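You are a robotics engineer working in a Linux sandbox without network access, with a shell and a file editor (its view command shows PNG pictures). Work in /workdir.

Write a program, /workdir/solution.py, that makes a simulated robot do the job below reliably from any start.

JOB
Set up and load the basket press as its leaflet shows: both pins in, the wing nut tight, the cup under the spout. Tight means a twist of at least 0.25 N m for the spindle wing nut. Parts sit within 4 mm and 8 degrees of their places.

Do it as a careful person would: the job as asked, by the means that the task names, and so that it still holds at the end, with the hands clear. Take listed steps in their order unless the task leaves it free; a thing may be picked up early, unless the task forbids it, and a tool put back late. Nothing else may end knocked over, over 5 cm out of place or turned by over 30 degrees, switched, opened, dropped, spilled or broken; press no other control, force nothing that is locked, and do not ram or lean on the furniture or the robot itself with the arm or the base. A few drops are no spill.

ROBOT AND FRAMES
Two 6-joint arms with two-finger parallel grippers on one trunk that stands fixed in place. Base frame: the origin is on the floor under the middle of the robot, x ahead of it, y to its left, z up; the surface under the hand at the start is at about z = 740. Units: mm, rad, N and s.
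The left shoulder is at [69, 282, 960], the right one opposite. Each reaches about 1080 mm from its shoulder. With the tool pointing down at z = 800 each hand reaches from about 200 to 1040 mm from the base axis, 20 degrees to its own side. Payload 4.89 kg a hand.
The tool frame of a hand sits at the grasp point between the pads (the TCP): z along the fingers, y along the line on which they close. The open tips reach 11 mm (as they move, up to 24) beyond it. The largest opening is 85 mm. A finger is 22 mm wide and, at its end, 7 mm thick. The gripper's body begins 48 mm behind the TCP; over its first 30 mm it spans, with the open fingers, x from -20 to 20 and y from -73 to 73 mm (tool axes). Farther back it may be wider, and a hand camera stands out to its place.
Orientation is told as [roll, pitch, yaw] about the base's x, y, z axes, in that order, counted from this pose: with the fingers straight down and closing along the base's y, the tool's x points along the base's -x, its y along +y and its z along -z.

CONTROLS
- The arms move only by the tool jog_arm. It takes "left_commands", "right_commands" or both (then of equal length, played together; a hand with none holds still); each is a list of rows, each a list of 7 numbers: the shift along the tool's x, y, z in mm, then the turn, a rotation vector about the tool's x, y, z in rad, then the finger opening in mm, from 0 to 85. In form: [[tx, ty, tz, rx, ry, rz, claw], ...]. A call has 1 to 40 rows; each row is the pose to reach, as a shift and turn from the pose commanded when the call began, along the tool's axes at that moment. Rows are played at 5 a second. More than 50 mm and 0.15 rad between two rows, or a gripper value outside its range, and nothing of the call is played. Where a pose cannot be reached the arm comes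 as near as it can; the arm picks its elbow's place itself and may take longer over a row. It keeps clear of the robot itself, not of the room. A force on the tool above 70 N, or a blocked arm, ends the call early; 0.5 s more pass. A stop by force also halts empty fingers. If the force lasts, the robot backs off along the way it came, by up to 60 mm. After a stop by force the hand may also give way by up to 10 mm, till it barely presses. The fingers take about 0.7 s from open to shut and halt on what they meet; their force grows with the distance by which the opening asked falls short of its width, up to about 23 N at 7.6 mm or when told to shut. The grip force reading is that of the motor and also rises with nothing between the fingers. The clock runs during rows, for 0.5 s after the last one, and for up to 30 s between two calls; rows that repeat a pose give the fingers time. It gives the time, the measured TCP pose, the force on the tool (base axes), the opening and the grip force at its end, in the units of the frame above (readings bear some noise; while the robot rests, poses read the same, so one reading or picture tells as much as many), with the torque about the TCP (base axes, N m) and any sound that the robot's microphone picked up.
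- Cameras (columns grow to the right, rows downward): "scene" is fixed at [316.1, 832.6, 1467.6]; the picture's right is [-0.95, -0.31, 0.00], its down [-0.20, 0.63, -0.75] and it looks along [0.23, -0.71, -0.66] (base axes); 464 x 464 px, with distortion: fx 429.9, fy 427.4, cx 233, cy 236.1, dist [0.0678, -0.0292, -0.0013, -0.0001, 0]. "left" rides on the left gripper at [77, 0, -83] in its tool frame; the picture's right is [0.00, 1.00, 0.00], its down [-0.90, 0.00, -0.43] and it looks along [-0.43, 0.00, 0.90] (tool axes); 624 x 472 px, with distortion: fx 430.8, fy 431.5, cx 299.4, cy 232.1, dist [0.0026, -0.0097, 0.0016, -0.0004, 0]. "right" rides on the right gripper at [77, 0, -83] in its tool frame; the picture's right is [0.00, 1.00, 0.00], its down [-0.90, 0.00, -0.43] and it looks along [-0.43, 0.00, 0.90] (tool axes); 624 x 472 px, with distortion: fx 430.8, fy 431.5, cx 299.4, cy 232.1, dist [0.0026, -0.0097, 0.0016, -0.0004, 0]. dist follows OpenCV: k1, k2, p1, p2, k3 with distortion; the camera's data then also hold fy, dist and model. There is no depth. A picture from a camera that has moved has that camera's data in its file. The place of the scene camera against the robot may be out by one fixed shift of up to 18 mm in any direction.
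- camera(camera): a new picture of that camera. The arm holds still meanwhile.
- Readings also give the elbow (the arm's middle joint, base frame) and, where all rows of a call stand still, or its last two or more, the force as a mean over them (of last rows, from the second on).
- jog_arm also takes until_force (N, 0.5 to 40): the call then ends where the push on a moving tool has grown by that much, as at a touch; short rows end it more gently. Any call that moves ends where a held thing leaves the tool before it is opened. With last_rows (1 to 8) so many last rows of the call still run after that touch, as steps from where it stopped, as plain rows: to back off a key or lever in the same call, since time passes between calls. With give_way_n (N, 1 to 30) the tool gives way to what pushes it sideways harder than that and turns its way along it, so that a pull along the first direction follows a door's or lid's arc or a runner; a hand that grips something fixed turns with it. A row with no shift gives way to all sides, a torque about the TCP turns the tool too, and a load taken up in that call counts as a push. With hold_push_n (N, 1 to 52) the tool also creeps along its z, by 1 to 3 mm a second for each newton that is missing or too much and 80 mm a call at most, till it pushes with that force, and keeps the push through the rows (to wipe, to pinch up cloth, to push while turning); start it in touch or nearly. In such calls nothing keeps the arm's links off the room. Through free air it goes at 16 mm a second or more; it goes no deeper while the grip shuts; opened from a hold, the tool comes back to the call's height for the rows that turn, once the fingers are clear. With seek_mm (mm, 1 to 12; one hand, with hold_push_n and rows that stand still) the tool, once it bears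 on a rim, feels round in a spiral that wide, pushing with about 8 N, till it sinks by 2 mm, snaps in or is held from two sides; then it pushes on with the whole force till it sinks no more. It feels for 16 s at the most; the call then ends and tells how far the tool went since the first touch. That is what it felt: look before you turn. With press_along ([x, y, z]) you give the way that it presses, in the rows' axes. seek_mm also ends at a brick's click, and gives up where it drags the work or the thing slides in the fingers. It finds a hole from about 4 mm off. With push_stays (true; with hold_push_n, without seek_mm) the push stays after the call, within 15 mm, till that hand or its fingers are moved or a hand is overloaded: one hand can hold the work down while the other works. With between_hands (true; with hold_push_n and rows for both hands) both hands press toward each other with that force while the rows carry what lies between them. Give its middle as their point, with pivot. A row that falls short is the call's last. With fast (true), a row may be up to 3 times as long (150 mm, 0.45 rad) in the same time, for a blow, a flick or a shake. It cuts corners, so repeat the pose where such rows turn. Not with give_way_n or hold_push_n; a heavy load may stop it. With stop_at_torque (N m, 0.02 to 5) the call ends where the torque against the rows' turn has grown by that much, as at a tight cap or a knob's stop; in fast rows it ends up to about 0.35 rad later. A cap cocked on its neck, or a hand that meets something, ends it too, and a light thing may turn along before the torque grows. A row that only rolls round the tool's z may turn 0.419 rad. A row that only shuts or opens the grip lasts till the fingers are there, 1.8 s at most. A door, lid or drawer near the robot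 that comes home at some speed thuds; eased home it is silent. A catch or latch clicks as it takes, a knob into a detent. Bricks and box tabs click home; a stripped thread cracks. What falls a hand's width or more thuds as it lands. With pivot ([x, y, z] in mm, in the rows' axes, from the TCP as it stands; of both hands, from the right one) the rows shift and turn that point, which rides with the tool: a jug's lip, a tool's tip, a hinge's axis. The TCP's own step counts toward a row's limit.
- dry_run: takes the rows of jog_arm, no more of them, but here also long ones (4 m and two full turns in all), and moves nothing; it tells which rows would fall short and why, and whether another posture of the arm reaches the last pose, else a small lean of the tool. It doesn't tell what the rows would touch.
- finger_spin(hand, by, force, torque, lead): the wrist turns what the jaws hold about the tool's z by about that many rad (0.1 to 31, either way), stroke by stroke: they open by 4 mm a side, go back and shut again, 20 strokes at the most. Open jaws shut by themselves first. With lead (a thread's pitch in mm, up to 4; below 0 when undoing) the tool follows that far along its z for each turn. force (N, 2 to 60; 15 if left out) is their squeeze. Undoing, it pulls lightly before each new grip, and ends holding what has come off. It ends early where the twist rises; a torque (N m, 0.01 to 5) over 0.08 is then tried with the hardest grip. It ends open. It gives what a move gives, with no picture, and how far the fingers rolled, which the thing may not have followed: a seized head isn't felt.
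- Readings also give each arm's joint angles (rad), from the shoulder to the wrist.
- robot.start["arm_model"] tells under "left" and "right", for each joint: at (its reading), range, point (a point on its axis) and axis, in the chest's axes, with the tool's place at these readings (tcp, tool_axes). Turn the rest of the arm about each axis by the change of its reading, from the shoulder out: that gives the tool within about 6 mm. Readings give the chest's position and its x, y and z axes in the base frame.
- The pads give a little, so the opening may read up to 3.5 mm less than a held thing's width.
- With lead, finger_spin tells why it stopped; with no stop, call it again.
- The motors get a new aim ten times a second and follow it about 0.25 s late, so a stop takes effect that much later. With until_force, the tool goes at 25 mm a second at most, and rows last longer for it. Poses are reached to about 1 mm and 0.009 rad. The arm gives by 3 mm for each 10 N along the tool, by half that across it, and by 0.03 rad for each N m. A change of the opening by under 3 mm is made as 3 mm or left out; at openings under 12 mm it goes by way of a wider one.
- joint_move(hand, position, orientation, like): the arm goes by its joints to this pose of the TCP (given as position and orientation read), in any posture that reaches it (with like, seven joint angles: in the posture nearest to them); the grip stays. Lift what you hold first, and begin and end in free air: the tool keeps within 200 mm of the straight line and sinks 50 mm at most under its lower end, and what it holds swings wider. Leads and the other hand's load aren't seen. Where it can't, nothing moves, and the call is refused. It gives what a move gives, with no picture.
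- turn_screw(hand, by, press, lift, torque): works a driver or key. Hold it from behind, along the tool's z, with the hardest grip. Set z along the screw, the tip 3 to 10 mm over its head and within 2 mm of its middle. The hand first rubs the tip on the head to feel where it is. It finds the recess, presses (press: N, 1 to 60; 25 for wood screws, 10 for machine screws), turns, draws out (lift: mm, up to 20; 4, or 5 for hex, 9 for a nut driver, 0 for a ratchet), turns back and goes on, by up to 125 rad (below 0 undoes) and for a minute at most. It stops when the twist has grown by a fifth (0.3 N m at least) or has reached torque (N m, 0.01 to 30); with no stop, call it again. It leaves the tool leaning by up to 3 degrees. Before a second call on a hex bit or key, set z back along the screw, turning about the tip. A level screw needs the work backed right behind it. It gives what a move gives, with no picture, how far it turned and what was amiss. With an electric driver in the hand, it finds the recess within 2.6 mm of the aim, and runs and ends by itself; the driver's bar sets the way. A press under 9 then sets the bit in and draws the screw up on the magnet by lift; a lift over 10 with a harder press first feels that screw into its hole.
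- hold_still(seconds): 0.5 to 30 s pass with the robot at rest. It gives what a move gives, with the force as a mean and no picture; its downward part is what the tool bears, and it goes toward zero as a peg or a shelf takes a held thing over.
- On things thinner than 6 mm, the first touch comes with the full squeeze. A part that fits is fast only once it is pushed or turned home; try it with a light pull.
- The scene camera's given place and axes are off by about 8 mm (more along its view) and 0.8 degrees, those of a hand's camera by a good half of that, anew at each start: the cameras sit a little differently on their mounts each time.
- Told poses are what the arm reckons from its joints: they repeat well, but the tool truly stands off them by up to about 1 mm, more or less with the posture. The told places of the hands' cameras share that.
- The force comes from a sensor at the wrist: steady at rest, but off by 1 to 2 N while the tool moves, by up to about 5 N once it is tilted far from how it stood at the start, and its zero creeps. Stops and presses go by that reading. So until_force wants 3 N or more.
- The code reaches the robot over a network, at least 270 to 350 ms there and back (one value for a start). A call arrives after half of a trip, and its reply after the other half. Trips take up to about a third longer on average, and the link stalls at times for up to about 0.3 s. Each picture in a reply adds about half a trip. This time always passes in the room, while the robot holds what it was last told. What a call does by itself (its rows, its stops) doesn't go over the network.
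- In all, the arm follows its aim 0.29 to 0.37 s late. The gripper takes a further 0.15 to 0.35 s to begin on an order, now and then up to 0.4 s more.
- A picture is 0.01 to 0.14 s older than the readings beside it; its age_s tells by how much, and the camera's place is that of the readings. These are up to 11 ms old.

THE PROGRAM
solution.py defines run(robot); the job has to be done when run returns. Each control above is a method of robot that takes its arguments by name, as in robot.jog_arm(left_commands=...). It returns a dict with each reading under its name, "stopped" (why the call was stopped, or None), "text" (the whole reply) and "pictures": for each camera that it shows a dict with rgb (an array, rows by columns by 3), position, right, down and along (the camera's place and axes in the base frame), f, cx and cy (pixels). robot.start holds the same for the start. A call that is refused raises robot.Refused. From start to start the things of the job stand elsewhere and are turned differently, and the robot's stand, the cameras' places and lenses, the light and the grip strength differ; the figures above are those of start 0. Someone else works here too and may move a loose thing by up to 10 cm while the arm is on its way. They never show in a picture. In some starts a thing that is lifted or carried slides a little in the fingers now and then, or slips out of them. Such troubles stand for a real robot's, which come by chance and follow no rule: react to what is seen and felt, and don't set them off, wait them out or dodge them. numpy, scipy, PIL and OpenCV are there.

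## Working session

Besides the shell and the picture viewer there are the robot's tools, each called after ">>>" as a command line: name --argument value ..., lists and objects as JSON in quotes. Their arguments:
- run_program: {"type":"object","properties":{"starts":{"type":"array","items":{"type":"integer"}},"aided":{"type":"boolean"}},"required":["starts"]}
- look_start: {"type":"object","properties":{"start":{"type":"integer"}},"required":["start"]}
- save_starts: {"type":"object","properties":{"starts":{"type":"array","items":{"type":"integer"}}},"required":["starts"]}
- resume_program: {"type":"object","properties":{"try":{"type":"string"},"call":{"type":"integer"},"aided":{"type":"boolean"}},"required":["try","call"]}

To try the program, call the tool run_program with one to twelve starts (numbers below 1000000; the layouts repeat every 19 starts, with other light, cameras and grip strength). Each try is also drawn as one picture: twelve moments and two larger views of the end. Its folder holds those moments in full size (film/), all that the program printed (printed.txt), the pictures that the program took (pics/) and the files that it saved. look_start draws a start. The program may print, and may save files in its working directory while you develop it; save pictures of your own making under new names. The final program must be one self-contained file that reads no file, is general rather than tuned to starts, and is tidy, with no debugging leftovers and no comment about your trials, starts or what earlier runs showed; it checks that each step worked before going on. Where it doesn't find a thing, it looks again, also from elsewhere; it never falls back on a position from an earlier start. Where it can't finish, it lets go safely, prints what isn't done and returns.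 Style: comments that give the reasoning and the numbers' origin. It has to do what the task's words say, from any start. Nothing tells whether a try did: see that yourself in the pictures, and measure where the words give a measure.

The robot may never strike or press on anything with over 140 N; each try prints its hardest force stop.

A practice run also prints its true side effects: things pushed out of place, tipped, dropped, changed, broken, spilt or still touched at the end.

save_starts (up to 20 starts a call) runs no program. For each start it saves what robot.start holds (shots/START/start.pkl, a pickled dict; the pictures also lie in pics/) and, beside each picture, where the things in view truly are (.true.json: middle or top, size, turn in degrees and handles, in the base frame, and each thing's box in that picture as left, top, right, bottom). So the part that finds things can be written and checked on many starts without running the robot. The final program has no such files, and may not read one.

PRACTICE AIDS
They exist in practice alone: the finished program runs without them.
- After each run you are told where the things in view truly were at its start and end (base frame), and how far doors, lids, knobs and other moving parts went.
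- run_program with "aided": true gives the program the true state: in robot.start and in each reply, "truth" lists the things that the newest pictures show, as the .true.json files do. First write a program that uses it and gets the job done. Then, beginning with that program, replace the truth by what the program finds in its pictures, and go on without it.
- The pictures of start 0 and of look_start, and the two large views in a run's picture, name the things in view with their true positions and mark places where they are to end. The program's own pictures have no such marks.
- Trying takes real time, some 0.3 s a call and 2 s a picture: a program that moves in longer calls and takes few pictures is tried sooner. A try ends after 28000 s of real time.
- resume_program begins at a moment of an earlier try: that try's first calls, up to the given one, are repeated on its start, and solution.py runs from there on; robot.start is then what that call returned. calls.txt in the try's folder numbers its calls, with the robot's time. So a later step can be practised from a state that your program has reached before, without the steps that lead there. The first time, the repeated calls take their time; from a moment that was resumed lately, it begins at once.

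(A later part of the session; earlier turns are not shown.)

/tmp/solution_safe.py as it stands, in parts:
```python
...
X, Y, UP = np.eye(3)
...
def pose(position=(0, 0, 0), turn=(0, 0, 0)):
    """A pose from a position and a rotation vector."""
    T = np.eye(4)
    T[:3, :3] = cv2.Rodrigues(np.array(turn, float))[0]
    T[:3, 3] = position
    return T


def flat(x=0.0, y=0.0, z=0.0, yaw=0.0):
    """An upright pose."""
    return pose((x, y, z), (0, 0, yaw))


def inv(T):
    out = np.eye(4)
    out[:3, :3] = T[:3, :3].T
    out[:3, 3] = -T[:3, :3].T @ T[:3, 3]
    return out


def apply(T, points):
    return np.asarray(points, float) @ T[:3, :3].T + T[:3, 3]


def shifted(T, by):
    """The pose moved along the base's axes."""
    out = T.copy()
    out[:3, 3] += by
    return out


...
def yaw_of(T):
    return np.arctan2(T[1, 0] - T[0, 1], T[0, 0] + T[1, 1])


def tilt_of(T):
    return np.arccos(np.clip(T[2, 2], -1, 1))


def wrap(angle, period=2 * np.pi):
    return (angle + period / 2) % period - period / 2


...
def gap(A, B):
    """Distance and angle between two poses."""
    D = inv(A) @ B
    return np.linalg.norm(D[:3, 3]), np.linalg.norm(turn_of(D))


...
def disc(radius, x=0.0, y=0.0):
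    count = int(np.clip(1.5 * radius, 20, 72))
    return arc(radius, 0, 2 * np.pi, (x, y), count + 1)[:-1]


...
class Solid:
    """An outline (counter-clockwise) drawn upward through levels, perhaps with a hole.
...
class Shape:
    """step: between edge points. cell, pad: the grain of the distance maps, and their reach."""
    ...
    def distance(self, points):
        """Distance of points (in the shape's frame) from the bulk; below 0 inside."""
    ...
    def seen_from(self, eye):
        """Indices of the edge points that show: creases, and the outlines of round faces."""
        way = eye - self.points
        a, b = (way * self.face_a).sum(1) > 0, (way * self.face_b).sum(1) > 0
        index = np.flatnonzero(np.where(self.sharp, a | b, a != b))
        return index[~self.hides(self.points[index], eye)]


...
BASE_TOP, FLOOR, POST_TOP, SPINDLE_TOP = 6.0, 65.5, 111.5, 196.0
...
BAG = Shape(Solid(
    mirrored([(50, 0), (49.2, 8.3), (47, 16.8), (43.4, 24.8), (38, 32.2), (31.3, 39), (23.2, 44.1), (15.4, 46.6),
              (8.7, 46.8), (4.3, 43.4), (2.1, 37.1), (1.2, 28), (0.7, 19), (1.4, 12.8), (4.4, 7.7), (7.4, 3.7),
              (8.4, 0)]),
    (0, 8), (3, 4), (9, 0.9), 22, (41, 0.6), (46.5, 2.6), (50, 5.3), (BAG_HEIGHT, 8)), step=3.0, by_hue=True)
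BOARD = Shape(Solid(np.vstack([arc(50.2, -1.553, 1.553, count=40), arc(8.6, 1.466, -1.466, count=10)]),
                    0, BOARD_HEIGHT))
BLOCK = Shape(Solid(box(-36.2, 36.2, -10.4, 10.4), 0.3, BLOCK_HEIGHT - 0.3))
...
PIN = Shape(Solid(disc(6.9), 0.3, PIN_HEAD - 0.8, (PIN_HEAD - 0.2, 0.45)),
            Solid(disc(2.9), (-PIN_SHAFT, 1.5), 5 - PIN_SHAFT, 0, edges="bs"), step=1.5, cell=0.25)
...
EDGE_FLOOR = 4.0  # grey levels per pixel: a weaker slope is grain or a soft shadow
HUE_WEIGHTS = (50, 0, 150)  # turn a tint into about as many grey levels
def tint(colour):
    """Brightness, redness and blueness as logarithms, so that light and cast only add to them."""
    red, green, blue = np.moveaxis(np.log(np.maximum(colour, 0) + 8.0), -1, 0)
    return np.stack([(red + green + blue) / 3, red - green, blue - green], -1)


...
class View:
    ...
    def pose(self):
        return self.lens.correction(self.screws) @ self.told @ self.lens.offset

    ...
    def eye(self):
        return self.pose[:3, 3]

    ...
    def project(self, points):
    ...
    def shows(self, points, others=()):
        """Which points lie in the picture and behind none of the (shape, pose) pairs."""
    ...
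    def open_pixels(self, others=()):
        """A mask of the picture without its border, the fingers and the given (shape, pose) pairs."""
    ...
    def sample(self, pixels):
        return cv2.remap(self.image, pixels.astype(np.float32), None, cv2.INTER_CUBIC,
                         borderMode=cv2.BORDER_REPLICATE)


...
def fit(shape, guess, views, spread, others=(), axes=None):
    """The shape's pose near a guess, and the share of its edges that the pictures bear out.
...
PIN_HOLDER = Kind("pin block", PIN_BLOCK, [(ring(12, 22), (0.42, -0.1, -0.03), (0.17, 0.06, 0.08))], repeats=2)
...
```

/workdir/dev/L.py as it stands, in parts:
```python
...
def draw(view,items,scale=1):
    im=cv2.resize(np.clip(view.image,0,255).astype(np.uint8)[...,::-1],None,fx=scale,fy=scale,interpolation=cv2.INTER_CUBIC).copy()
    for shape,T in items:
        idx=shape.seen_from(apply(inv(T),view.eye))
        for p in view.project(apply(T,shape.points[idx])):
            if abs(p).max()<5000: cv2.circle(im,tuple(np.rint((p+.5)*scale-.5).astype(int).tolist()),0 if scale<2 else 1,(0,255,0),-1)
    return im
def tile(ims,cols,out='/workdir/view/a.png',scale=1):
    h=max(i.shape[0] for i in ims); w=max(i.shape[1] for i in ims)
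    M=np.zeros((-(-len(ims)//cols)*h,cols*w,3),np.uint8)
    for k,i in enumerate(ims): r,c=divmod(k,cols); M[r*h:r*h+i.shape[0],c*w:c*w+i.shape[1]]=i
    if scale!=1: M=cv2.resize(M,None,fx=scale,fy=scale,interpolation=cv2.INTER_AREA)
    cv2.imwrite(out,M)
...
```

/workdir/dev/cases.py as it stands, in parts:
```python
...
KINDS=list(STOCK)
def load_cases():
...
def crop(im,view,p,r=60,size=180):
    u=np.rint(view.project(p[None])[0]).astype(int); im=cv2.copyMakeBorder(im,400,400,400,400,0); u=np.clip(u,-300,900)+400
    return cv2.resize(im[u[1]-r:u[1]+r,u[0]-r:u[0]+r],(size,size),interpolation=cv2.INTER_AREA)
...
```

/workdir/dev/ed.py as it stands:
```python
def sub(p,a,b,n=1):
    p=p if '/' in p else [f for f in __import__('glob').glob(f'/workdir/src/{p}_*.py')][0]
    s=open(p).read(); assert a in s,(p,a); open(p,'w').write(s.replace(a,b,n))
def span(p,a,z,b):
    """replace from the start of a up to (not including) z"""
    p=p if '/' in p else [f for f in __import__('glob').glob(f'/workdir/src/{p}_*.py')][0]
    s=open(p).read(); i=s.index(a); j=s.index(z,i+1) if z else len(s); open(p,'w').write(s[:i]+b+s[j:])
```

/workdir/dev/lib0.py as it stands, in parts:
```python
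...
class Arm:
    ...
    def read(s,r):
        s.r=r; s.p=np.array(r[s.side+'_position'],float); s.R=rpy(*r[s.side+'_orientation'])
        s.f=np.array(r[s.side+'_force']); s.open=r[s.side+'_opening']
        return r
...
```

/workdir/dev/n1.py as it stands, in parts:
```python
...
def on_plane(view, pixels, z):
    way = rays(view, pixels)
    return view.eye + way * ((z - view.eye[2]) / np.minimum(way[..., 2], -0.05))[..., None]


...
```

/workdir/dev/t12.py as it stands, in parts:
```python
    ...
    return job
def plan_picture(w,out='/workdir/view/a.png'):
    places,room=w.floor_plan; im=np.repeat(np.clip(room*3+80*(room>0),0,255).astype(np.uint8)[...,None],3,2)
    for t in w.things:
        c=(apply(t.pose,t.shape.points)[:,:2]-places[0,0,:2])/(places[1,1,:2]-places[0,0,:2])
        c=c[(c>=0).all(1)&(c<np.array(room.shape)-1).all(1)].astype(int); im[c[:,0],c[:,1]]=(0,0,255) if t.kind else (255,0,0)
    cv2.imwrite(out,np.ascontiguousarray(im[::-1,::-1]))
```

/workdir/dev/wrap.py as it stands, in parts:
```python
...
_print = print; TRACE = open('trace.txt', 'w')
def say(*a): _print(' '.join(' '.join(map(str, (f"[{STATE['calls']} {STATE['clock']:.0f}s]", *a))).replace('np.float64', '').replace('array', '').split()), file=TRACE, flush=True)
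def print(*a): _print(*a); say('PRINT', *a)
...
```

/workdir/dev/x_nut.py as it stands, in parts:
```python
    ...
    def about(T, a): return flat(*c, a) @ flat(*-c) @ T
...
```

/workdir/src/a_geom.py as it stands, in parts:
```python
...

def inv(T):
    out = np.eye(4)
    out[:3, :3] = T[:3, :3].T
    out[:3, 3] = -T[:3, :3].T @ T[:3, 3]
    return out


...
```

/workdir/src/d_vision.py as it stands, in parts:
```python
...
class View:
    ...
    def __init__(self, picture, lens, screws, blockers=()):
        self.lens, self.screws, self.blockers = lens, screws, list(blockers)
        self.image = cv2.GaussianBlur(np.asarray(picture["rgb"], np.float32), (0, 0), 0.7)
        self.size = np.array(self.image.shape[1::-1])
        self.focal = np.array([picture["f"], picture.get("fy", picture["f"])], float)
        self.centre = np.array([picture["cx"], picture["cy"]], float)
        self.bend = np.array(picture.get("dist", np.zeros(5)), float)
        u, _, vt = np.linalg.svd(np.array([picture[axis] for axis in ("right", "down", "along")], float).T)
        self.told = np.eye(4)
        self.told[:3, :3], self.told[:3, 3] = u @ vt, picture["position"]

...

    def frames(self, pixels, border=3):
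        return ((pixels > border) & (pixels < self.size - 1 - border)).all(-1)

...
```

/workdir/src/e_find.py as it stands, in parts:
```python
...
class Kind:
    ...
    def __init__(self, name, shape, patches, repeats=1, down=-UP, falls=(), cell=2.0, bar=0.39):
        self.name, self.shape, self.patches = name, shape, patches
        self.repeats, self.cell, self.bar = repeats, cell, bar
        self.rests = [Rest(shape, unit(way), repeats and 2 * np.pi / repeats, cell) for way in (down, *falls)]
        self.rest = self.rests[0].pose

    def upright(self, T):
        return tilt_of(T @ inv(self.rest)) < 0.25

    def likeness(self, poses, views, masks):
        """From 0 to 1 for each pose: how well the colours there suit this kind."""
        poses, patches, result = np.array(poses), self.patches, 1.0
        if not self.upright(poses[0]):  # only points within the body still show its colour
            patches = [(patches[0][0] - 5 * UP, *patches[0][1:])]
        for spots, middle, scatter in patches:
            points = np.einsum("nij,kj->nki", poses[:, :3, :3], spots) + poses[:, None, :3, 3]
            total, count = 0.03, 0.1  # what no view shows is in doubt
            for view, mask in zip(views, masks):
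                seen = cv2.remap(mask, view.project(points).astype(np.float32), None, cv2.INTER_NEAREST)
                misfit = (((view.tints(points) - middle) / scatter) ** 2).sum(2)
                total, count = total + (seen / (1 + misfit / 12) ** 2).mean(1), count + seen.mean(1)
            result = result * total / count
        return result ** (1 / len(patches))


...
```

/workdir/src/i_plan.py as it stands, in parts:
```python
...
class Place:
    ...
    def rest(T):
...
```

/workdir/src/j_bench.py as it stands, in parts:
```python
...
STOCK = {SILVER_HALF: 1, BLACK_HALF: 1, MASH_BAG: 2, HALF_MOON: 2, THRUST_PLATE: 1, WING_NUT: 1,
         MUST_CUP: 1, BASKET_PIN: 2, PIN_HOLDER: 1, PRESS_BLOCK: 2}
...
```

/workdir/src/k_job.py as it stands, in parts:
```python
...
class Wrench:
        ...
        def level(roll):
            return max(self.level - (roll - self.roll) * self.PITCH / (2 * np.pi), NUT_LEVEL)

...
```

```bash
cd /workdir && cat > src/f_hunt.py <<'EOF'
# --------------------------------------------------------------------------------------
# Finding again: a part that has fallen may lie anyhow, and on anything. It is sought
# among the edges that neither the survey's pictures nor the known things account for.
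# --------------------------------------------------------------------------------------
SPHERE = Rotation.random(400, 0).apply(UP)  # directions some 10 degrees apart


@functools.lru_cache(maxsize=None)
def sketches(shape):
    """For each direction of SPHERE, the indices of 40 edge points that show from there."""
    seen = (shape.seen_from(shape.middle + 300 * way) for way in SPHERE)
    return np.array([index[np.linspace(0, len(index) - 1, 40).astype(int)] for index in seen])


def changes(view, old, table, gone):
    """From 0 to 1 per pixel: how much a view differs from an older one from the same place.

    gone: the (shape, pose) pairs that have left since. All counts as new where they were.
    """
    pixels = np.dstack(np.meshgrid(*map(np.arange, view.size)))
    before, now = (cv2.GaussianBlur(tint(image), (0, 0), 1)
                   for image in (old.sample(old.project(view.on_plane(pixels, table + 20))), view.image))
    now -= np.median(now - before, (0, 1))  # the exposure follows what is in view
    square = np.ones((5, 5), np.uint8)  # the pictures match to within two pixels
    excess = now - np.clip(now, cv2.erode(before, square), cv2.dilate(before, square))
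    # Brightness counts little, since shadows change it as well.
    change = cv2.dilate(np.clip(np.linalg.norm(excess / (0.3, 0.06, 0.06), axis=2) - 0.3, 0, 1), square)
    return np.where(view.open_pixels(gone), change, np.maximum(change, 0.7))


class Clues:
    """A view's unexplained edges, and for eight directions the distance to the nearest of them."""

    def __init__(self, view, shape, others):
        self.view, self.shape, self.mask = view, shape, view.open_pixels()
        known = np.zeros_like(self.mask)
        for other, T in others:
            points = apply(T, other.points[other.seen_from(apply(inv(T), view.eye))])
            u, v = np.rint(view.project(points[view.shows(points, others)])).astype(int).T
            known[v, u] = 1
        self.weight = view.news * self.mask * (1 - 0.8 * cv2.dilate(known, np.ones((5, 5), np.uint8)))
        colour, blur = (tint(view.image) * HUE_WEIGHTS, 1.5) if shape.by_hue else (view.image, 0.5)
        x, y = (cv2.Sobel(cv2.GaussianBlur(np.float32(colour), (0, 0), blur), -1, *order) for order in ((1, 0), (0, 1)))
        edges = cv2.Canny(np.int16(x), np.int16(y), 3 * EDGE_FLOOR, 6 * EDGE_FLOOR, L2gradient=True)  # Sobel gives 8 times
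        self.edges = (edges > 0) & (self.weight > 0.1)
        heading = np.arctan2(-2 * (x * y).sum(2), (y * y - x * x).sum(2)) / 2
        lines = (self.edges & (np.abs(wrap(heading - k * np.pi / 8, np.pi)) < 0.3) for k in range(8))
        self.distances = np.dstack([cv2.distanceTransform(np.uint8(~line), cv2.DIST_L2, 3) for line in lines])

    def spots(self, table, rng):
        """Points at random heights on the sight lines of the edges, the more the newer these are."""
        v, u = np.nonzero(self.edges)
        pixels = np.repeat(np.c_[u, v], 8, axis=0)
        share = self.weight[pixels[:, 1], pixels[:, 0]] ** 2 * ((self.view.eye[2] - table) / 500) ** 2
        pixels = pixels[rng.random(len(pixels)) < share]
        return self.view.on_plane(pixels, table + rng.uniform(0, SPINDLE_TOP, len(pixels)))

    def hits(self, poses, width):
        """Per pose, how many of its 40 points lie within about width mm of an edge, and how many are in view."""
        view, shape, turns = self.view, self.shape, poses[:, :3, :3]
        sight = view.eye - poses[:, :3, 3] - turns @ shape.middle
        index = sketches(shape)[((sight[:, None] @ turns)[:, 0] @ SPHERE.T).argmax(1)]
        points = shape.points[index] @ turns.swapaxes(1, 2) + poses[:, None, :3, 3]
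        pixels = view.project(points)
        along = view.project(points + shape.along[index] @ turns.swapaxes(1, 2)) - pixels
        heading = np.rint(np.arctan2(along[..., 1], along[..., 0]) * 8 / np.pi).astype(int) % 8
        u, v = np.moveaxis(np.clip(np.rint(pixels).astype(int), 0, view.size - 1), -1, 0)
        miss = self.distances[v, u, heading] * np.linalg.norm(sight, axis=1)[:, None] / view.focal[0]
        return (self.weight[v, u] ** 0.5 / (1 + (miss / width) ** 2)).sum(1), self.mask[v, u].sum(1)


class Hunt:
    """The search for a kind in some views, among the known (shape, pose) pairs."""

    def __init__(self, kind, views, table, others):
        self.kind, self.views, self.table, self.others = kind, views, table, others
        self.clues, self.rng = [Clues(view, kind.shape, others) for view in views], np.random.default_rng(0)
        self.spots = np.zeros((0, 3))
        for clues in self.clues:
            spots = clues.spots(table, self.rng)
            heights = np.min([spots[:, 2] - table] + [shape.distance(apply(inv(T), spots)) for shape, T in others], 0)
            spots = spots[(heights > 0) & (heights < 25)]  # a part rests on something
            self.spots = np.vstack([self.spots, spots[clues.view.shows(spots, others)]])

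    def poses(self, turns, middles):
        poses = np.tile(np.eye(4), (len(turns), 1, 1))
        poses[:, :3, :3], poses[:, :3, 3] = turns, middles - turns @ self.kind.shape.middle
        return poses

    def sunk(self, poses):
        """How far the shape would reach into the table at each pose."""
        corners = self.kind.shape.corners
        bottom = (poses[:, 2, :3] @ corners[::len(corners) // 40 + 1].T).min(1) + poses[:, 2, 3]
        return np.maximum(self.table - bottom, 0)

    def scores(self, poses, width):
        hit, seen = np.sum([clues.hits(poses, width) for clues in self.clues], axis=0)
        likeness = self.kind.likeness(poses, self.views, [clues.mask for clues in self.clues])
        return hit / (seen + 20) * likeness ** 0.5 / (1 + (self.sunk(poses) / (2 * width)) ** 2)

    def climb(self, spots, count=16000):
        """The best (score, pose) near some spots: of many random poses the better ones are varied, ever less."""
        rng, size = self.rng, self.kind.shape.radius
        leans = rng.normal(size=(count, 3)) * (1, 1, 0) * rng.choice([0, 0.2, 0.7], (count, 1))
        turns = Rotation.from_rotvec(leans) * Rotation.from_rotvec(rng.uniform(0, 2 * np.pi, (count, 1)) * UP)
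        turns = turns.as_matrix() @ rng.choice([rest.pose[:3, :3] for rest in self.kind.rests], count)
        middles = rng.choice(spots, count) + rng.normal(size=(count, 3)) * size * (0.3, 0.3, 0.15)
        middles[:, 2] += self.sunk(self.poses(turns, middles))
        scores = self.scores(self.poses(turns, middles), 0.12 * size)
        for keep, share in ((240, 0.12), (160, 0.1), (100, 0.08), (60, 0.06), (40, 0.045), (30, 0.03), (20, 0.02)):
            parents = np.repeat(np.argsort(-scores)[:keep, None], 5000 // keep, axis=1)
            wobble = rng.normal(size=(*parents.shape, 6)) * share * rng.uniform(0.3, 1.2, (*parents.shape, 1))
            wobble[:, 0] = 0
            turns = Rotation.from_rotvec(1.7 * wobble[..., 3:].reshape(-1, 3)).as_matrix() @ turns[parents.ravel()]
            middles = (middles[parents] + size * wobble[..., :3]).reshape(-1, 3)
            scores = self.scores(self.poses(turns, middles), max(0.7 * share * size, 1.0))
            best = scores.reshape(keep, -1).argmax(1) + parents.shape[1] * np.arange(keep)
            turns, middles, scores = turns[best], middles[best], scores[best]
        return scores.max(), self.poses(turns, middles)[scores.argmax()]

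    def leads(self):
        """Points at which the kind may lie, the likeliest first."""
        spots, shape = self.spots, self.kind.shape
        while len(spots) > 20:
            score, T = self.climb(spots)
            if score < 0.12:  # true ones have 0.2 to 0.6
                return
            yield apply(T, shape.middle)
            spots = spots[np.linalg.norm((spots - apply(T, shape.middle))[:, :2], axis=1) > shape.radius + 25]

    def identify(self, point, views):
        """The (quality, pose) of the part near a point, as some close views have it."""
        kind, shape = self.kind, self.kind.shape
        spots = self.spots[np.linalg.norm((self.spots - point)[:, :2], axis=1) < shape.radius + 25]
        guess = self.climb(np.vstack([spots, point]))[1]
        masks = [view.open_pixels() for view in views]

        def rated(T, spread):
            T, support = fit(shape, T, views, spread, self.others)
            return support * kind.likeness([T], views, masks)[0] ** 0.5, T

        # Turned so that it fills about the same box, a part may look almost the same.
        size, middle = shape.high - shape.low, apply(guess, shape.middle)
        twins = np.array([guess[:3, :3] @ turn for turn in Rotation.create_group("O").as_matrix()
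                          if np.abs(np.abs(turn) @ size - size).max() < 7])
        finds = [rated(kind.rolled(T), (2, 2, 2, 0.06, 0.06, 0.06)) for T in self.poses(twins, middle)]
        # Where it looks just as well upright, or flat on the table, it is taken to be so.
        quality, T = max(finds, key=lambda pair: pair[0] + 0.03 * kind.upright(pair[1]))
        level_pose = flat(yaw=yaw_of(T @ inv(kind.rest))) @ kind.rest
        shift = (apply(T, shape.middle) - apply(level_pose, shape.middle)) * (1, 1, 0) + self.table * UP
        on_table = rated(shifted(level_pose, shift), (2, 2, 0.01, 1e-5, 1e-5, 0.06))
        return on_table if on_table[0] > quality - 0.04 else (quality, kind.rolled(T))


EOF
cat > /tmp/e.py <<'EOF'
exec(open('/workdir/dev/ed.py').read())
sub('d','''        self.lens, self.screws, self.blockers = lens, screws, list(blockers)
''','''        self.lens, self.screws, self.blockers = lens, screws, list(blockers)
        self.news = 1.0  # or per pixel, how far it differs from an older view
''')
sub('d','''    def frames(self, pixels, border=3):''','''    def on_plane(self, pixels, z):
        """Where the sight lines of pixels come down to the height z."""
        xy = (pixels - self.centre) / self.focal
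        r2 = (xy ** 2).sum(-1, keepdims=True)  # a hand's lens bends so little that it is undone to first order
        way = np.insert(xy / (1 + r2 * (self.bend[0] + r2 * self.bend[1])), 2, 1, axis=-1) @ self.pose[:3, :3].T
        return self.eye + way * ((z - self.eye[2]) / np.minimum(way[..., 2], -0.05))[..., None]

    def frames(self, pixels, border=3):''')
span('e','''    def upright(self, T):''','''        for spots, middle, scatter in patches:''','''        # Of a fallen part only the points within its body still show its colour, in any shade.
        self.cores = [(spots - 5 * UP, middle, np.multiply(scatter, (1.5, 1, 1))) for spots, middle, scatter in patches
                      if (spots - 5 * UP > shape.low).all() and (spots - 5 * UP < shape.high).all()]

    def upright(self, poses):
        return ((poses @ inv(self.rest))[..., 2, 2] > np.cos(0.25)).all()

    def rolled(self, T):
        """The pose, for a round shape turned about its own axis till its y is level."""
        is_round = self.shape is PIN or not self.repeats
        return T @ flat(yaw=is_round * np.arctan2(-T[2, 1], -T[2, 0]))

    def likeness(self, poses, views, masks):
        """From 0 to 1 for each pose: how well the colours there suit this kind."""
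        poses, result = np.array(poses), 1.0
        patches = self.patches if self.upright(poses) else self.cores
''')
sub('e','''        self.rest = self.rests[0].pose

        # Of''','''        self.rest = self.rests[0].pose
        # Of''')
sub('e','''points = np.einsum("nij,kj->nki", poses[:, :3, :3], spots) + poses[:, None, :3, 3]''','''points = spots @ poses[:, :3, :3].swapaxes(1, 2) + poses[:, None, :3, 3]''')
EOF
python /tmp/e.py; cat > dev/t13.py <<'EOF'
exec(open('/workdir/dev/cases.py').read())
print([(k.name,len(k.cores)) for k in STOCK])
args=sys.argv[1:]; part=None
if args and args[0] in('e','o'): part=int(args.pop(0)=='o')
want=[int(a) for a in args]; ims=[]
BALL=functools.lru_cache(None)(lambda r: Shape(Solid(disc(r),-r*.5,r*.5,edges=''),cell=3))
for n,c in enumerate(load_cases()):
    if want and n not in want or part is not None and n%2!=part: continue
    t0=time.time(); K=c['K']
    now={i:t for i,t in zip(c['ids'],c['things'])}
    gone=[(KINDS[k].shape,T) for k,T,i in c['first'] if i not in now or gap(now[i].pose,T)[0]>5]
    balls=[(BALL(t.shape.radius),pose(t.middle)) for t in c['things'] if t.margin>10 and np.linalg.norm(t.middle-c['mid'])>t.shape.radius+K.shape.radius]
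    bulk=[(t.shape,t.pose) for t in c['things'] if t.margin<10]
    for old,new in c['P']: new.news=changes(new,old,c['table'],gone)*new.open_pixels(balls)
    far=[new for old,new in c['P']]
    leads=list(itertools.islice(Hunt(K,far,c['table'],bulk).leads(),3)); errs=[round(float(np.linalg.norm(p-c['mid']))) for p in leads]
    t1=time.time()
    lead=next((p for p,e in zip(leads,errs) if e<60),c['mid']+(20,15,0))
    q,T=Hunt(K,far+c['C'],c['table'],bulk).identify(lead,c['C'])
    print(n,K.name,len(far),'leads',errs,'q %.2f bar %.2f'%(q,K.bar),'err',(apply(T,K.shape.middle)-c['mid']).round(1),'tilt',round(np.degrees(tilt_of(T))),c['truth']['tilt'],'%.1f %.1f'%(t1-t0,time.time()-t1),flush=True)
    for v in c['C'][:3 if want else 1]:
        im=crop(draw(v,[(K.shape,T)]),v,c['mid'],110,220); cv2.putText(im,str(n),(5,20),0,0.7,(0,255,255),2); ims.append(im)
tile(ims,6,out='/workdir/view/a.png' if not part else '/workdir/view/b.png')
EOF
export OMP_NUM_THREADS=1 OPENBLAS_NUM_THREADS=1; python dev/t13.py e > /tmp/o1 2>&1 & OMP_NUM_THREADS=1 python dev/t13.py o > /tmp/o2 2>&1; wait; cat /tmp/o1 /tmp/o2 | sort -n
```

```text
0 half-moon board 1 leads [13, 217, 203] q 0.64 bar 0.39 err [0.1 0.5 0.2] tilt 0 0 1.6 2.3
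[('silver-hooped half', 1), ('black-hooped half', 1), ('mash bag', 2), ('half-moon board', 1), ('thrust plate', 1), ('wing nut', 1), ('cup', 1), ('pin', 2), ('pin block', 1), ('press block', 1)]
[('silver-hooped half', 1), ('black-hooped half', 1), ('mash bag', 2), ('half-moon board', 1), ('thrust plate', 1), ('wing nut', 1), ('cup', 1), ('pin', 2), ('pin block', 1), ('press block', 1)]
1 cup 1 leads [7, 457, 453] q 0.40 bar 0.39 err [-0.9  0.1 -1.5] tilt 88 89 1.7 3.3
2 pin 4 leads [1, 478, 338] q 0.42 bar 0.39 err [-0.3 -0.7  0.2] tilt 90 90 6.0 4.3
3 wing nut 4 leads [1, 364, 331] q 0.52 bar 0.39 err [ 0.2  0.6 -0.3] tilt 0 0 5.8 4.1
4 half-moon board 4 leads [2, 331, 324] q 0.73 bar 0.39 err [-0.1 -0.5 -0.4] tilt 0 180 5.5 3.9
5 thrust plate 4 leads [1, 336, 360] q 0.44 bar 0.39 err [ 0.  -0.4  0. ] tilt 0 0 5.8 4.4
6 cup 1 leads [7, 126] q 0.54 bar 0.39 err [0.  0.1 0. ] tilt 0 0 1.6 3.3
7 half-moon board 4 leads [1, 144, 151] q 0.62 bar 0.39 err [-0.1  0.3  0.3] tilt 0 180 7.2 4.1
8 mash bag 4 leads [1, 29] q 0.59 bar 0.15 err [ 0.6 -0.1  1.2] tilt 18 19 7.9 4.7
9 press block 4 leads [1, 85, 433] q 0.52 bar 0.39 err [ 1.5  0.6 -0.9] tilt 1 0 5.1 4.0
10 wing nut 4 leads [1, 379] q 0.35 bar 0.39 err [ 0.5 -0.  -0.8] tilt 69 69 5.3 4.0
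11 press block 2 leads [36, 419, 452] q 0.62 bar 0.39 err [ 0.8 -0.2 -1.3] tilt 0 180 2.6 2.7
12 cup 4 leads [0, 107, 202] q 0.50 bar 0.39 err [ 0.4 -0.3  0.1] tilt 87 87 5.7 5.5
13 half-moon board 2 leads [6, 563, 20] q 0.55 bar 0.39 err [ 0.7 -0.1 -1. ] tilt 37 38 2.8 2.9
14 black-hooped half 4 leads [1, 192, 30] q 0.22 bar 0.30 err [ 14.6 -12.2   7.6] tilt 111 65 9.5 7.0
15 pin 2 leads [4] q 0.44 bar 0.39 err [0.2 1.  0.1] tilt 90 90 2.4 3.5
16 press block 4 leads [551, 507, 394] q 0.50 bar 0.39 err [ 1.3  0.6 -0.8] tilt 11 12 6.0 4.4
17 pin 2 leads [479, 360, 379] q 0.32 bar 0.39 err [-0.  -0.3 -0.7] tilt 55 56 3.3 3.6
18 press block 3 leads [2, 638, 377] q 0.61 bar 0.39 err [ 0.  -0.4  0.4] tilt 14 15 4.3 3.8
19 half-moon board 3 leads [2, 329, 137] q 0.64 bar 0.39 err [ 0.  -1.1  0. ] tilt 0 0 4.9 3.9
20 cup 3 leads [4, 309, 89] q 0.53 bar 0.39 err [-0.2 -0.3 -0.4] tilt 88 87 5.2 5.2
21 wing nut 1 leads [252, 19, 250] q 0.41 bar 0.39 err [1.1 0.1 0.2] tilt 90 90 1.7 2.9
22 half-moon board 3 leads [3, 42, 444] q 0.67 bar 0.39 err [ 0.7  0.3 -0.5] tilt 0 0 4.3 3.6
23 mash bag 4 leads [2, 35, 16] q 0.52 bar 0.15 err [0.8 0.8 0.2] tilt 90 90 6.8 4.6
24 black-hooped half 3 leads [28, 62, 110] q 0.21 bar 0.30 err [33.1 19.  26.9] tilt 60 49 5.1 5.7
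25 press block 4 leads [410, 3, 516] q 0.52 bar 0.39 err [-0.2  0.1 -0. ] tilt 89 90 5.9 4.4
26 half-moon board 1 leads [2, 58, 86] q 0.74 bar 0.39 err [-0.3 -0.2 -0.5] tilt 0 0 1.5 2.5
27 thrust plate 3 leads [1, 206, 366] q 0.60 bar 0.39 err [-0.8 -0.  -0.1] tilt 4 4 4.8 4.0
28 press block 4 leads [0, 281, 315] q 0.49 bar 0.39 err [-0.3  0.4 -0.8] tilt 180 180 5.5 4.1
29 black-hooped half 4 leads [1, 139, 34] q 0.45 bar 0.30 err [ 0.2 -0.5 -0. ] tilt 90 90 8.9 6.0
30 half-moon board 4 leads [2, 188, 536] q 0.77 bar 0.39 err [ 0.1  0.3 -0.8] tilt 0 180 5.4 3.9
31 thrust plate 4 leads [1, 450, 70] q 0.61 bar 0.39 err [ 0.7 -0.2 -0.6] tilt 18 18 5.5 4.1
32 press block 2 leads [37, 412, 342] q 0.66 bar 0.39 err [ 0.4 -0.1 -0.3] tilt 88 90 2.7 2.8
33 half-moon board 4 leads [2, 149, 144] q 0.80 bar 0.39 err [-0.5 -0.   0. ] tilt 180 0 5.7 3.8
```

```bash
cd /workdir && cat > /tmp/a5.py <<'EOF'
exec(open('/workdir/dev/cases.py').read())
ims=[]
for n,c in enumerate(load_cases()):
    if n not in (14,17,24): continue
    K=c['K']; now={i:t for i,t in zip(c['ids'],c['things'])}
    gone=[(KINDS[k].shape,T) for k,T,i in c['first'] if i not in now or gap(now[i].pose,T)[0]>5]
    bulk=[(t.shape,t.pose) for t in c['things'] if t.margin<10]
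    for old,new in c['P']: new.news=changes(new,old,c['table'],gone)
    far=[new for old,new in c['P']]
    H=Hunt(K,far,c['table'],bulk); s,T=H.climb(H.spots); print(n,s,apply(T,K.shape.middle))
    if n==17:
        sp=H.spots[np.linalg.norm(H.spots-c['mid'],axis=1)<40]; print(len(sp),len(H.spots),H.climb(sp)[0])
        o=H.clues[1]; ims+=[draw(far[1],[(K.shape,T)]),np.uint8(o.weight[...,None]*(90,0,0)+o.edges[...,None]*o.weight[...,None]*(160,255,255)),draw(far[0],[(K.shape,T)])]
    else:
        U,sup=fit(K.shape,T,c['C'],(2,2,2,.06,.06,.06),bulk); print(sup,K.likeness([U],c['C'],[v.open_pixels() for v in c['C']]),apply(U,K.shape.middle)-c['mid'])
        ims+=[draw(v,[(K.shape,U)]) for v in c['C']]
tile(ims,3,scale=0.8)
EOF
python /tmp/a5.py
```

```text
14 0.3714678634072759 [782.4  -23.18 784.46]
0.7080122619969842 [0.43] [ 1.02  0.03 -0.72]
17 0.20216895410245003 [754.79 276.37 760.95]
436 4538 0.21660110569911034
24 0.3361870523915833 [ 762.5  -163.96  805.37]
0.4081117961316985 [0.18] [  3.12 -24.36  17.32]
```

View /workdir/view/a.png

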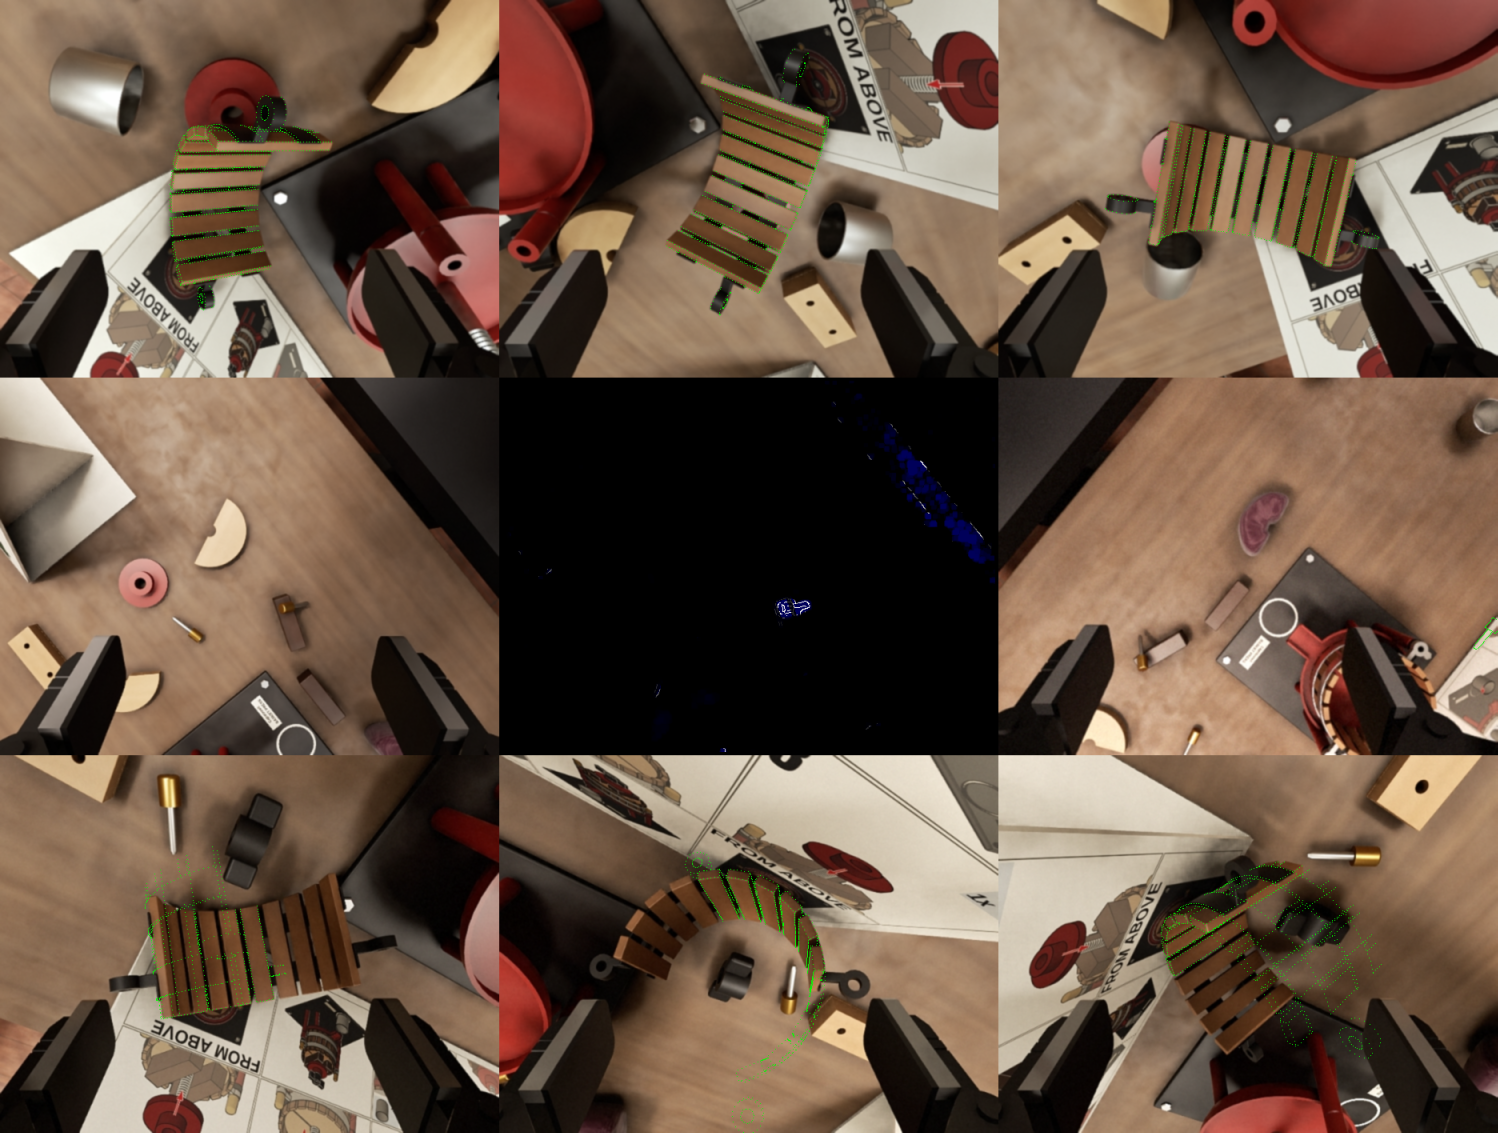

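```bash
cd /workdir && cat > /tmp/e.py <<'EOF'
exec(open('/workdir/dev/ed.py').read())
span('f','''    pixels = np.dstack(np.meshgrid''','''    now -= ''','''    pixels = old.project(view.on_plane(np.dstack(np.meshgrid(*map(np.arange, view.size))), table + 20))
    before, now = (cv2.GaussianBlur(tint(image), (0, 0), 1) for image in (old.sample(pixels), view.image))
''')
sub('f','''    return np.where(view.open_pixels(gone), change, np.maximum(change, 0.7))''','''    return np.where(view.open_pixels(gone), change, np.maximum(change, 0.7)) * old.frames(pixels)''')
span('f','''    def poses(self, turns, middles):''','''    def sunk(''','''    def varied(self, poses, twists):
        """The poses shifted along the base's axes, and turned about the shape's middle."""
        middle, out = self.kind.shape.middle, poses.copy()
        out[:, :3, :3] = Rotation.from_rotvec(twists[:, 3:]).as_matrix() @ poses[:, :3, :3]
        out[:, :3, 3] += twists[:, :3] + (poses - out)[:, :3, :3] @ middle
        return out

''')
span('f','''    def scores(self''','',"""    def scores(self, poses, width):
        hit, seen = np.sum([clues.hits(poses, width) for clues in self.clues], axis=0)
        likeness = self.kind.likeness(poses, self.views, [clues.mask for clues in self.clues], anyhow=True)
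        return hit / (seen + 20) * likeness ** 0.5 / (1 + (self.sunk(poses) / (2 * width)) ** 2)

    def climb(self, spots, count=16000):
        \"\"\"The best (score, pose) near some spots: of many random poses the better ones are varied, ever less.\"\"\"
        rng, shape, size = self.rng, self.kind.shape, self.kind.shape.radius
        rests = [shifted(T, -apply(T, shape.middle)) for rest in self.kind.rests
                 for T in (flat(yaw=yaw) @ rest.pose for yaw in np.arange(90) * np.pi / 45)]
        poses = self.varied(rng.choice(rests, count), np.c_[
            rng.choice(spots, count) + rng.normal(size=(count, 3)) * size * (0.3, 0.3, 0.15),
            rng.normal(size=(count, 3)) * rng.choice([0, 0.2, 0.7], (count, 1))])
        poses[:, 2, 3] += self.sunk(poses)
        scores = self.scores(poses, 0.12 * size)
        # A half that is turned on by a few staves looks much the same, so some tries leap that far.
        leaps = [flat(yaw=staves * np.pi / 10) for staves in [0] * 40 + [*range(-5, 6)]]
        for keep, share in ((240, 0.12), (160, 0.1), (100, 0.08), (60, 0.06), (40, 0.045), (30, 0.03), (20, 0.02)):
            parents = poses[np.argsort(-scores)[:keep]]
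            poses = np.tile(parents, (5000 // keep, 1, 1))
            twists = rng.normal(size=(len(poses), 6)) * rng.uniform(0.3, 1.2, (len(poses), 1)) * np.repeat((size, 1.7), 3)
            poses = np.vstack([parents, self.varied(poses @ rng.choice(leaps, len(poses)), share * twists)])
            scores = self.scores(poses, max(0.7 * share * size, 1.0))
            best = scores.reshape(-1, keep).argmax(0) * keep + np.arange(keep)
            poses, scores = poses[best], scores[best]
        return scores.max(), poses[scores.argmax()]

    def leads(self):
        \"\"\"Poses in which the kind may lie, the likeliest first.\"\"\"
        spots, shape = self.spots, self.kind.shape
        while len(spots) > 20:
            score, T = self.climb(spots)
            if score < 0.12:  # true ones have 0.2 to 0.6
                return
            yield T
            spots = spots[np.linalg.norm((spots - apply(T, shape.middle))[:, :2], axis=1) > shape.radius + 25]

    def identify(self, lead, views):
        \"\"\"The (quality, pose) of the part near a lead, as some close views have it.\"\"\"
        kind, shape, masks = self.kind, self.kind.shape, [view.open_pixels() for view in views]

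        def rated(T, spread=(2, 2, 2, 0.06, 0.06, 0.06)):
            T, support = fit(shape, T, views, spread, self.others)
            return support * kind.likeness([T], views, masks, anyhow=True)[0] ** 0.5, kind.plainest(T)

        def best(finds):
            return max(finds, key=lambda pair: pair[0] + 0.03 * kind.upright(pair[1]))

        point, size = apply(lead, shape.middle), shape.high - shape.low
        spots = self.spots[np.linalg.norm((self.spots - point)[:, :2], axis=1) < shape.radius + 25]
        guess = best(map(rated, (lead, self.climb(np.vstack([spots, point]))[1])))[1]
        # Turned so that it fills about the same box, a part may look almost the same.
        quality, T = best(rated(guess @ about(shape.middle, turn.as_rotvec())) for turn in Rotation.create_group("O")
                          if np.abs(np.abs(turn.apply(size)) - size).max() < 7)
        # If it looks as well standing on the table, it is taken to do so.
        standing = flat(z=self.table, yaw=yaw_of(T @ inv(kind.rest))) @ kind.rest
        standing = shifted(standing, (apply(T, shape.middle) - apply(standing, shape.middle)) * (1, 1, 0))
        standing = rated(standing, (2, 2, 0.01, 1e-5, 1e-5, 0.06))
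        return standing if standing[0] > quality - 0.04 else (quality, T)


""")
sub('a','''def inv(T):''','''def about(point, turn):
    """The pose that turns about a point."""
    return pose(point, turn) @ pose(-np.array(point))


def inv(T):''')
span('e','''    def rolled(self, T):''','''        for spots, middle, scatter in patches:
            points''','''    def plainest(self, T):
        """Of the poses that are all the same for this shape, the one that is nearest to upright."""
        if self.shape is PIN or not self.repeats:
            return T @ flat(yaw=np.arctan2(-T[2, 1], -T[2, 0]))
        if self.shape in (BAG, BOARD, BLOCK) and T[2, 2] < 0:
            return T @ about(self.shape.middle, np.pi * X)
        return T

    def likeness(self, poses, views, masks, anyhow=False):
        """From 0 to 1 for each pose: how well the colours there suit this kind."""
        poses, result = np.array(poses), 1.0
        patches = self.cores if anyhow or not self.upright(poses[0]) else self.patches
''')
sub('e','''    def upright(self, poses):
        return ((poses @ inv(self.rest))[..., 2, 2] > np.cos(0.25)).all()
''','''    def upright(self, T):
        return tilt_of(T @ inv(self.rest)) < 0.25
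''')
sub('/workdir/dev/t13.py','''errs=[round(float(np.linalg.norm(p-c['mid']))) for p in leads]''','''errs=[round(float(np.linalg.norm(apply(p,K.shape.middle)-c['mid']))) for p in leads]''')
sub('/workdir/dev/t13.py','''c['mid']+(20,15,0))''','''pose(c['mid']+(20,15,0)-K.shape.middle))''')
sub('/workdir/dev/t13.py','''    print(n,K.name''','''    wrong=[(k.name[:6],round(Hunt(k,far+c['C'],c['table'],bulk).identify(pose(c['mid']-k.shape.middle),c['C'])[0]/k.bar,2)) for k in np.random.default_rng(n).choice([k for k in STOCK if k is not K and k is not PIN_HOLDER],2,replace=False)] if os.environ.get('W') else ''
    print(n,wrong,K.name''')
EOF
python /tmp/e.py; export OMP_NUM_THREADS=1 OPENBLAS_NUM_THREADS=1 W=1; python dev/t13.py e > /tmp/o1 2>&1 & python dev/t13.py o > /tmp/o2 2>&1; wait; cat /tmp/o1 /tmp/o2 | sed 's/np.float64//g' | sort -n
```

```text
0 [('cup', (0.22)), ('press ', (1.37))] half-moon board 1 leads [5, 247, 195] q 0.66 bar 0.39 err [0.1 0.5 0.2] tilt 0 0 1.6 9.0
[('silver-hooped half', 1), ('black-hooped half', 1), ('mash bag', 2), ('half-moon board', 1), ('thrust plate', 1), ('wing nut', 1), ('cup', 1), ('pin', 2), ('pin block', 1), ('press block', 1)]
[('silver-hooped half', 1), ('black-hooped half', 1), ('mash bag', 2), ('half-moon board', 1), ('thrust plate', 1), ('wing nut', 1), ('cup', 1), ('pin', 2), ('pin block', 1), ('press block', 1)]
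1 [('half-m', (0.28)), ('thrust', (0.21))] cup 1 leads [9, 458, 447] q 0.41 bar 0.39 err [-1.   0.1 -1.7] tilt 88 89 1.8 8.9
2 [('mash b', (0.06)), ('wing n', (0.34))] pin 4 leads [2, 477, 338] q 0.43 bar 0.39 err [-0.3 -0.7  0.2] tilt 90 90 6.3 15.2
3 [('silver', (0.05)), ('cup', (0.15))] wing nut 4 leads [2, 368, 331] q 0.54 bar 0.39 err [ 0.2  0.6 -0.3] tilt 0 0 6.0 20.4
4 [('cup', (1.33)), ('press ', (0.52))] half-moon board 4 leads [1, 337, 328] q 0.76 bar 0.39 err [-0.1 -0.5 -0.4] tilt 0 180 6.0 14.0
5 [('pin', (0.09)), ('wing n', (0.37))] thrust plate 4 leads [1, 337, 360] q 0.47 bar 0.39 err [ 0.  -0.4  0.1] tilt 0 0 6.2 14.5
6 [('half-m', (0.3)), ('thrust', (0.41))] cup 1 leads [4, 128] q 0.55 bar 0.39 err [0. 0. 0.] tilt 0 0 1.6 9.1
7 [('pin', (0.52)), ('cup', (0.42))] half-moon board 4 leads [2, 130, 400] q 0.65 bar 0.39 err [-0.1  0.3  0.3] tilt 0 180 6.7 14.3
8 [('half-m', (0.07)), ('cup', (0.39))] mash bag 4 leads [0, 21] q 0.59 bar 0.15 err [ 0.6 -0.1  1.3] tilt 18 19 7.3 15.6
9 [('mash b', (0.3)), ('cup', (0.1))] press block 4 leads [1, 436, 100] q 0.58 bar 0.39 err [ 1.5  0.6 -0.9] tilt 1 0 5.2 16.2
10 [('press ', (0.45)), ('cup', (0.37))] wing nut 4 leads [2, 361, 82] q 0.35 bar 0.39 err [ 0.5 -0.  -0.8] tilt 69 69 5.3 14.4
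11 [('silver', (0.04)), ('black-', (0.06))] press block 2 leads [41, 440, 421] q 0.60 bar 0.39 err [ 0.8 -0.3 -1.3] tilt 0 180 2.9 15.6
12 [('thrust', (1.38)), ('mash b', (0.16))] cup 4 leads [0, 204, 130] q 0.50 bar 0.39 err [ 0.4 -0.3  0.1] tilt 87 87 5.7 13.9
13 [('pin', (0.37)), ('press ', (0.78))] half-moon board 2 leads [4, 550, 74] q 0.55 bar 0.39 err [ 0.7 -0.1 -1. ] tilt 37 38 3.3 9.9
14 [('mash b', (0.51)), ('pin', (0.59))] black-hooped half 4 leads [2, 106, 31] q 0.46 bar 0.30 err [ 1.   0.  -0.7] tilt 65 65 9.0 16.6
15 [('cup', (0.49)), ('wing n', (0.45))] pin 2 leads [27] q 0.50 bar 0.39 err [-0.3  0.6 -1.3] tilt 88 90 2.0 11.1
16 [('half-m', (0.25)), ('thrust', (0.15))] press block 4 leads [547, 469, 508] q 0.57 bar 0.39 err [ 1.3  0.6 -0.8] tilt 11 12 5.5 12.5
17 [('cup', (0.41)), ('wing n', (0.43))] pin 2 leads [485, 411, 343] q 0.32 bar 0.39 err [-0.  -0.3 -0.7] tilt 55 56 3.3 11.1
18 [('half-m', (0.48)), ('cup', (0.36))] press block 3 leads [2, 638, 313] q 0.64 bar 0.39 err [-0.  -0.5  0.6] tilt 13 15 3.9 12.1
19 [('thrust', (0.26)), ('wing n', (0.2))] half-moon board 3 leads [1, 341, 136] q 0.66 bar 0.39 err [ 0.  -1.1  0. ] tilt 0 0 4.3 11.0
20 [('mash b', (0.16)), ('pin', (0.53))] cup 3 leads [5, 314, 91] q 0.54 bar 0.39 err [-0.2 -0.3 -0.5] tilt 88 87 4.5 12.6
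21 [('pin', (1.2)), ('mash b', (2.35))] wing nut 1 leads [252, 256, 292] q 0.41 bar 0.39 err [1.1 0.1 0.2] tilt 90 90 1.3 7.9
22 [('cup', (0.22)), ('mash b', (1.36))] half-moon board 3 leads [4, 342, 30] q 0.67 bar 0.39 err [ 0.7  0.4 -0.5] tilt 0 0 3.8 11.5
23 [('cup', (0.92)), ('silver', (0.33))] mash bag 4 leads [4, 18, 36] q 0.51 bar 0.15 err [0.8 0.9 0.2] tilt 89 90 6.2 14.8
24 [('half-m', (0.7)), ('press ', (0.78))] black-hooped half 3 leads [26, 99, 122] q 0.12 bar 0.30 err [ 57.7 -30.2 -14. ] tilt 0 49 4.8 13.0
25 [('half-m', (0.33)), ('black-', (0.18))] press block 4 leads [1, 407, 495] q 0.52 bar 0.39 err [-0.1  0.1 -0. ] tilt 88 90 4.8 15.0
26 [('pin', (0.45)), ('thrust', (0.07))] half-moon board 1 leads [28, 77, 107] q 0.76 bar 0.39 err [-0.3 -0.2 -0.5] tilt 0 0 1.5 8.1
27 [('cup', (0.41)), ('silver', (0.2))] thrust plate 3 leads [1, 217, 362] q 0.62 bar 0.39 err [-0.8 -0.  -0.1] tilt 4 4 4.1 15.0
28 [('cup', (0.44)), ('thrust', (0.15))] press block 4 leads [2, 288, 132] q 0.49 bar 0.39 err [-0.3  0.4 -0.8] tilt 0 180 5.4 13.9
29 [('pin', (0.49)), ('silver', (0.7))] black-hooped half 4 leads [3, 137, 20] q 0.45 bar 0.30 err [ 0.2 -0.5 -0. ] tilt 90 90 6.5 16.1
30 [('silver', (0.19)), ('black-', (0.59))] half-moon board 4 leads [1, 189, 537] q 0.80 bar 0.39 err [ 0.1  0.3 -0.8] tilt 0 180 5.0 18.1
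31 [('press ', (0.44)), ('half-m', (1.32))] thrust plate 4 leads [1, 6, 464] q 0.63 bar 0.39 err [ 0.7 -0.2 -0.6] tilt 18 18 5.2 12.2
32 [('cup', (0.47)), ('black-', (0.27))] press block 2 leads [54, 321, 376] q 0.66 bar 0.39 err [ 0.4 -0.1 -0.4] tilt 88 90 2.6 11.5
33 [('thrust', (0.26)), ('pin', (0.46))] half-moon board 4 leads [2, 160, 67] q 0.79 bar 0.39 err [-0.5 -0.   0.4] tilt 0 0 5.5 11.2
```

```bash
cd /workdir && cat > /tmp/a5.py <<'EOF'
exec(open('/workdir/dev/cases.py').read())
ims=[]
for n,c in enumerate(load_cases()):
    if n not in (17,24): continue
    K=c['K']; now={i:t for i,t in zip(c['ids'],c['things'])}
    gone=[(KINDS[k].shape,T) for k,T,i in c['first'] if i not in now or gap(now[i].pose,T)[0]>5]
    bulk=[(t.shape,t.pose) for t in c['things'] if t.margin<10]
    for old,new in c['P']: new.news=changes(new,old,c['table'],gone)
    far=[new for old,new in c['P']]
    H=Hunt(K,far,c['table'],bulk)
    if n==17:
        L=list(itertools.islice(H.leads(),4)); print([(apply(T,K.shape.middle).round(),H.scores(T[None],1.0).round(2)) for T in L])
        sp=H.spots[np.linalg.norm(H.spots-c['mid'],axis=1)<40]; s,T=H.climb(sp); print(len(sp),len(H.spots),s,[o.hits(T[None],1.) for o in H.clues],K.likeness([T],far,[o.mask for o in H.clues],True))
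        for o in H.clues: ims+=[draw(o.view,[(K.shape,T) for T in L]),np.uint8(o.weight[...,None]*(90,0,0)+o.edges[...,None]*o.weight[...,None]*(160,255,255))]
    else:
        H=Hunt(K,far+c['C'],c['table'],bulk); sp=H.spots[np.linalg.norm((H.spots-c['mid'])[:,:2],axis=1)<120]; print(len(sp),sp.mean(0),sp.std(0))
        for k in range(6):
            s,T=H.climb(sp if k<3 else c['mid'][None]); U,sup=fit(K.shape,T,c['C'],(2,2,2,.06,.06,.06),bulk); print(s,sup,K.likeness([U],c['C'],[v.open_pixels() for v in c['C']]),apply(U,K.shape.middle)-c['mid'])
tile(ims,2,scale=1)
EOF
python /tmp/a5.py
```

```text
[(array([757., 282., 757.]), array([0.23])), (array([692., 244., 764.]), array([0.18])), (array([560., 259., 767.]), array([0.18])), (array([399., -44., 769.]), array([0.21]))]
431 4558 0.22260455833418444 [(array([15.22]), array([40], dtype=uint64)), (array([26.]), array([40], dtype=uint64))] [0.29]
23503 [ 794.37 -137.85  810.28] [50.82 53.28 52.97]
0.3297852323611858 0.19059922257364384 [0.41] [ 39.37   7.26 111.71]
0.32463273818436233 0.18765751063848995 [0.49] [ 43.51 -18.56 111.79]
0.33273825940346785 0.38330969072474635 [0.55] [106.77  58.77  62.44]
0.3121985497565471 0.31509490358966813 [0.42] [31.16 20.06 27.65]
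0.31870595499755344 0.7315696205712472 [0.32] [ 0.93  0.5  -0.67]
0.4037362470794553 0.7323178828187575 [0.32] [ 0.94  0.51 -0.67]
```

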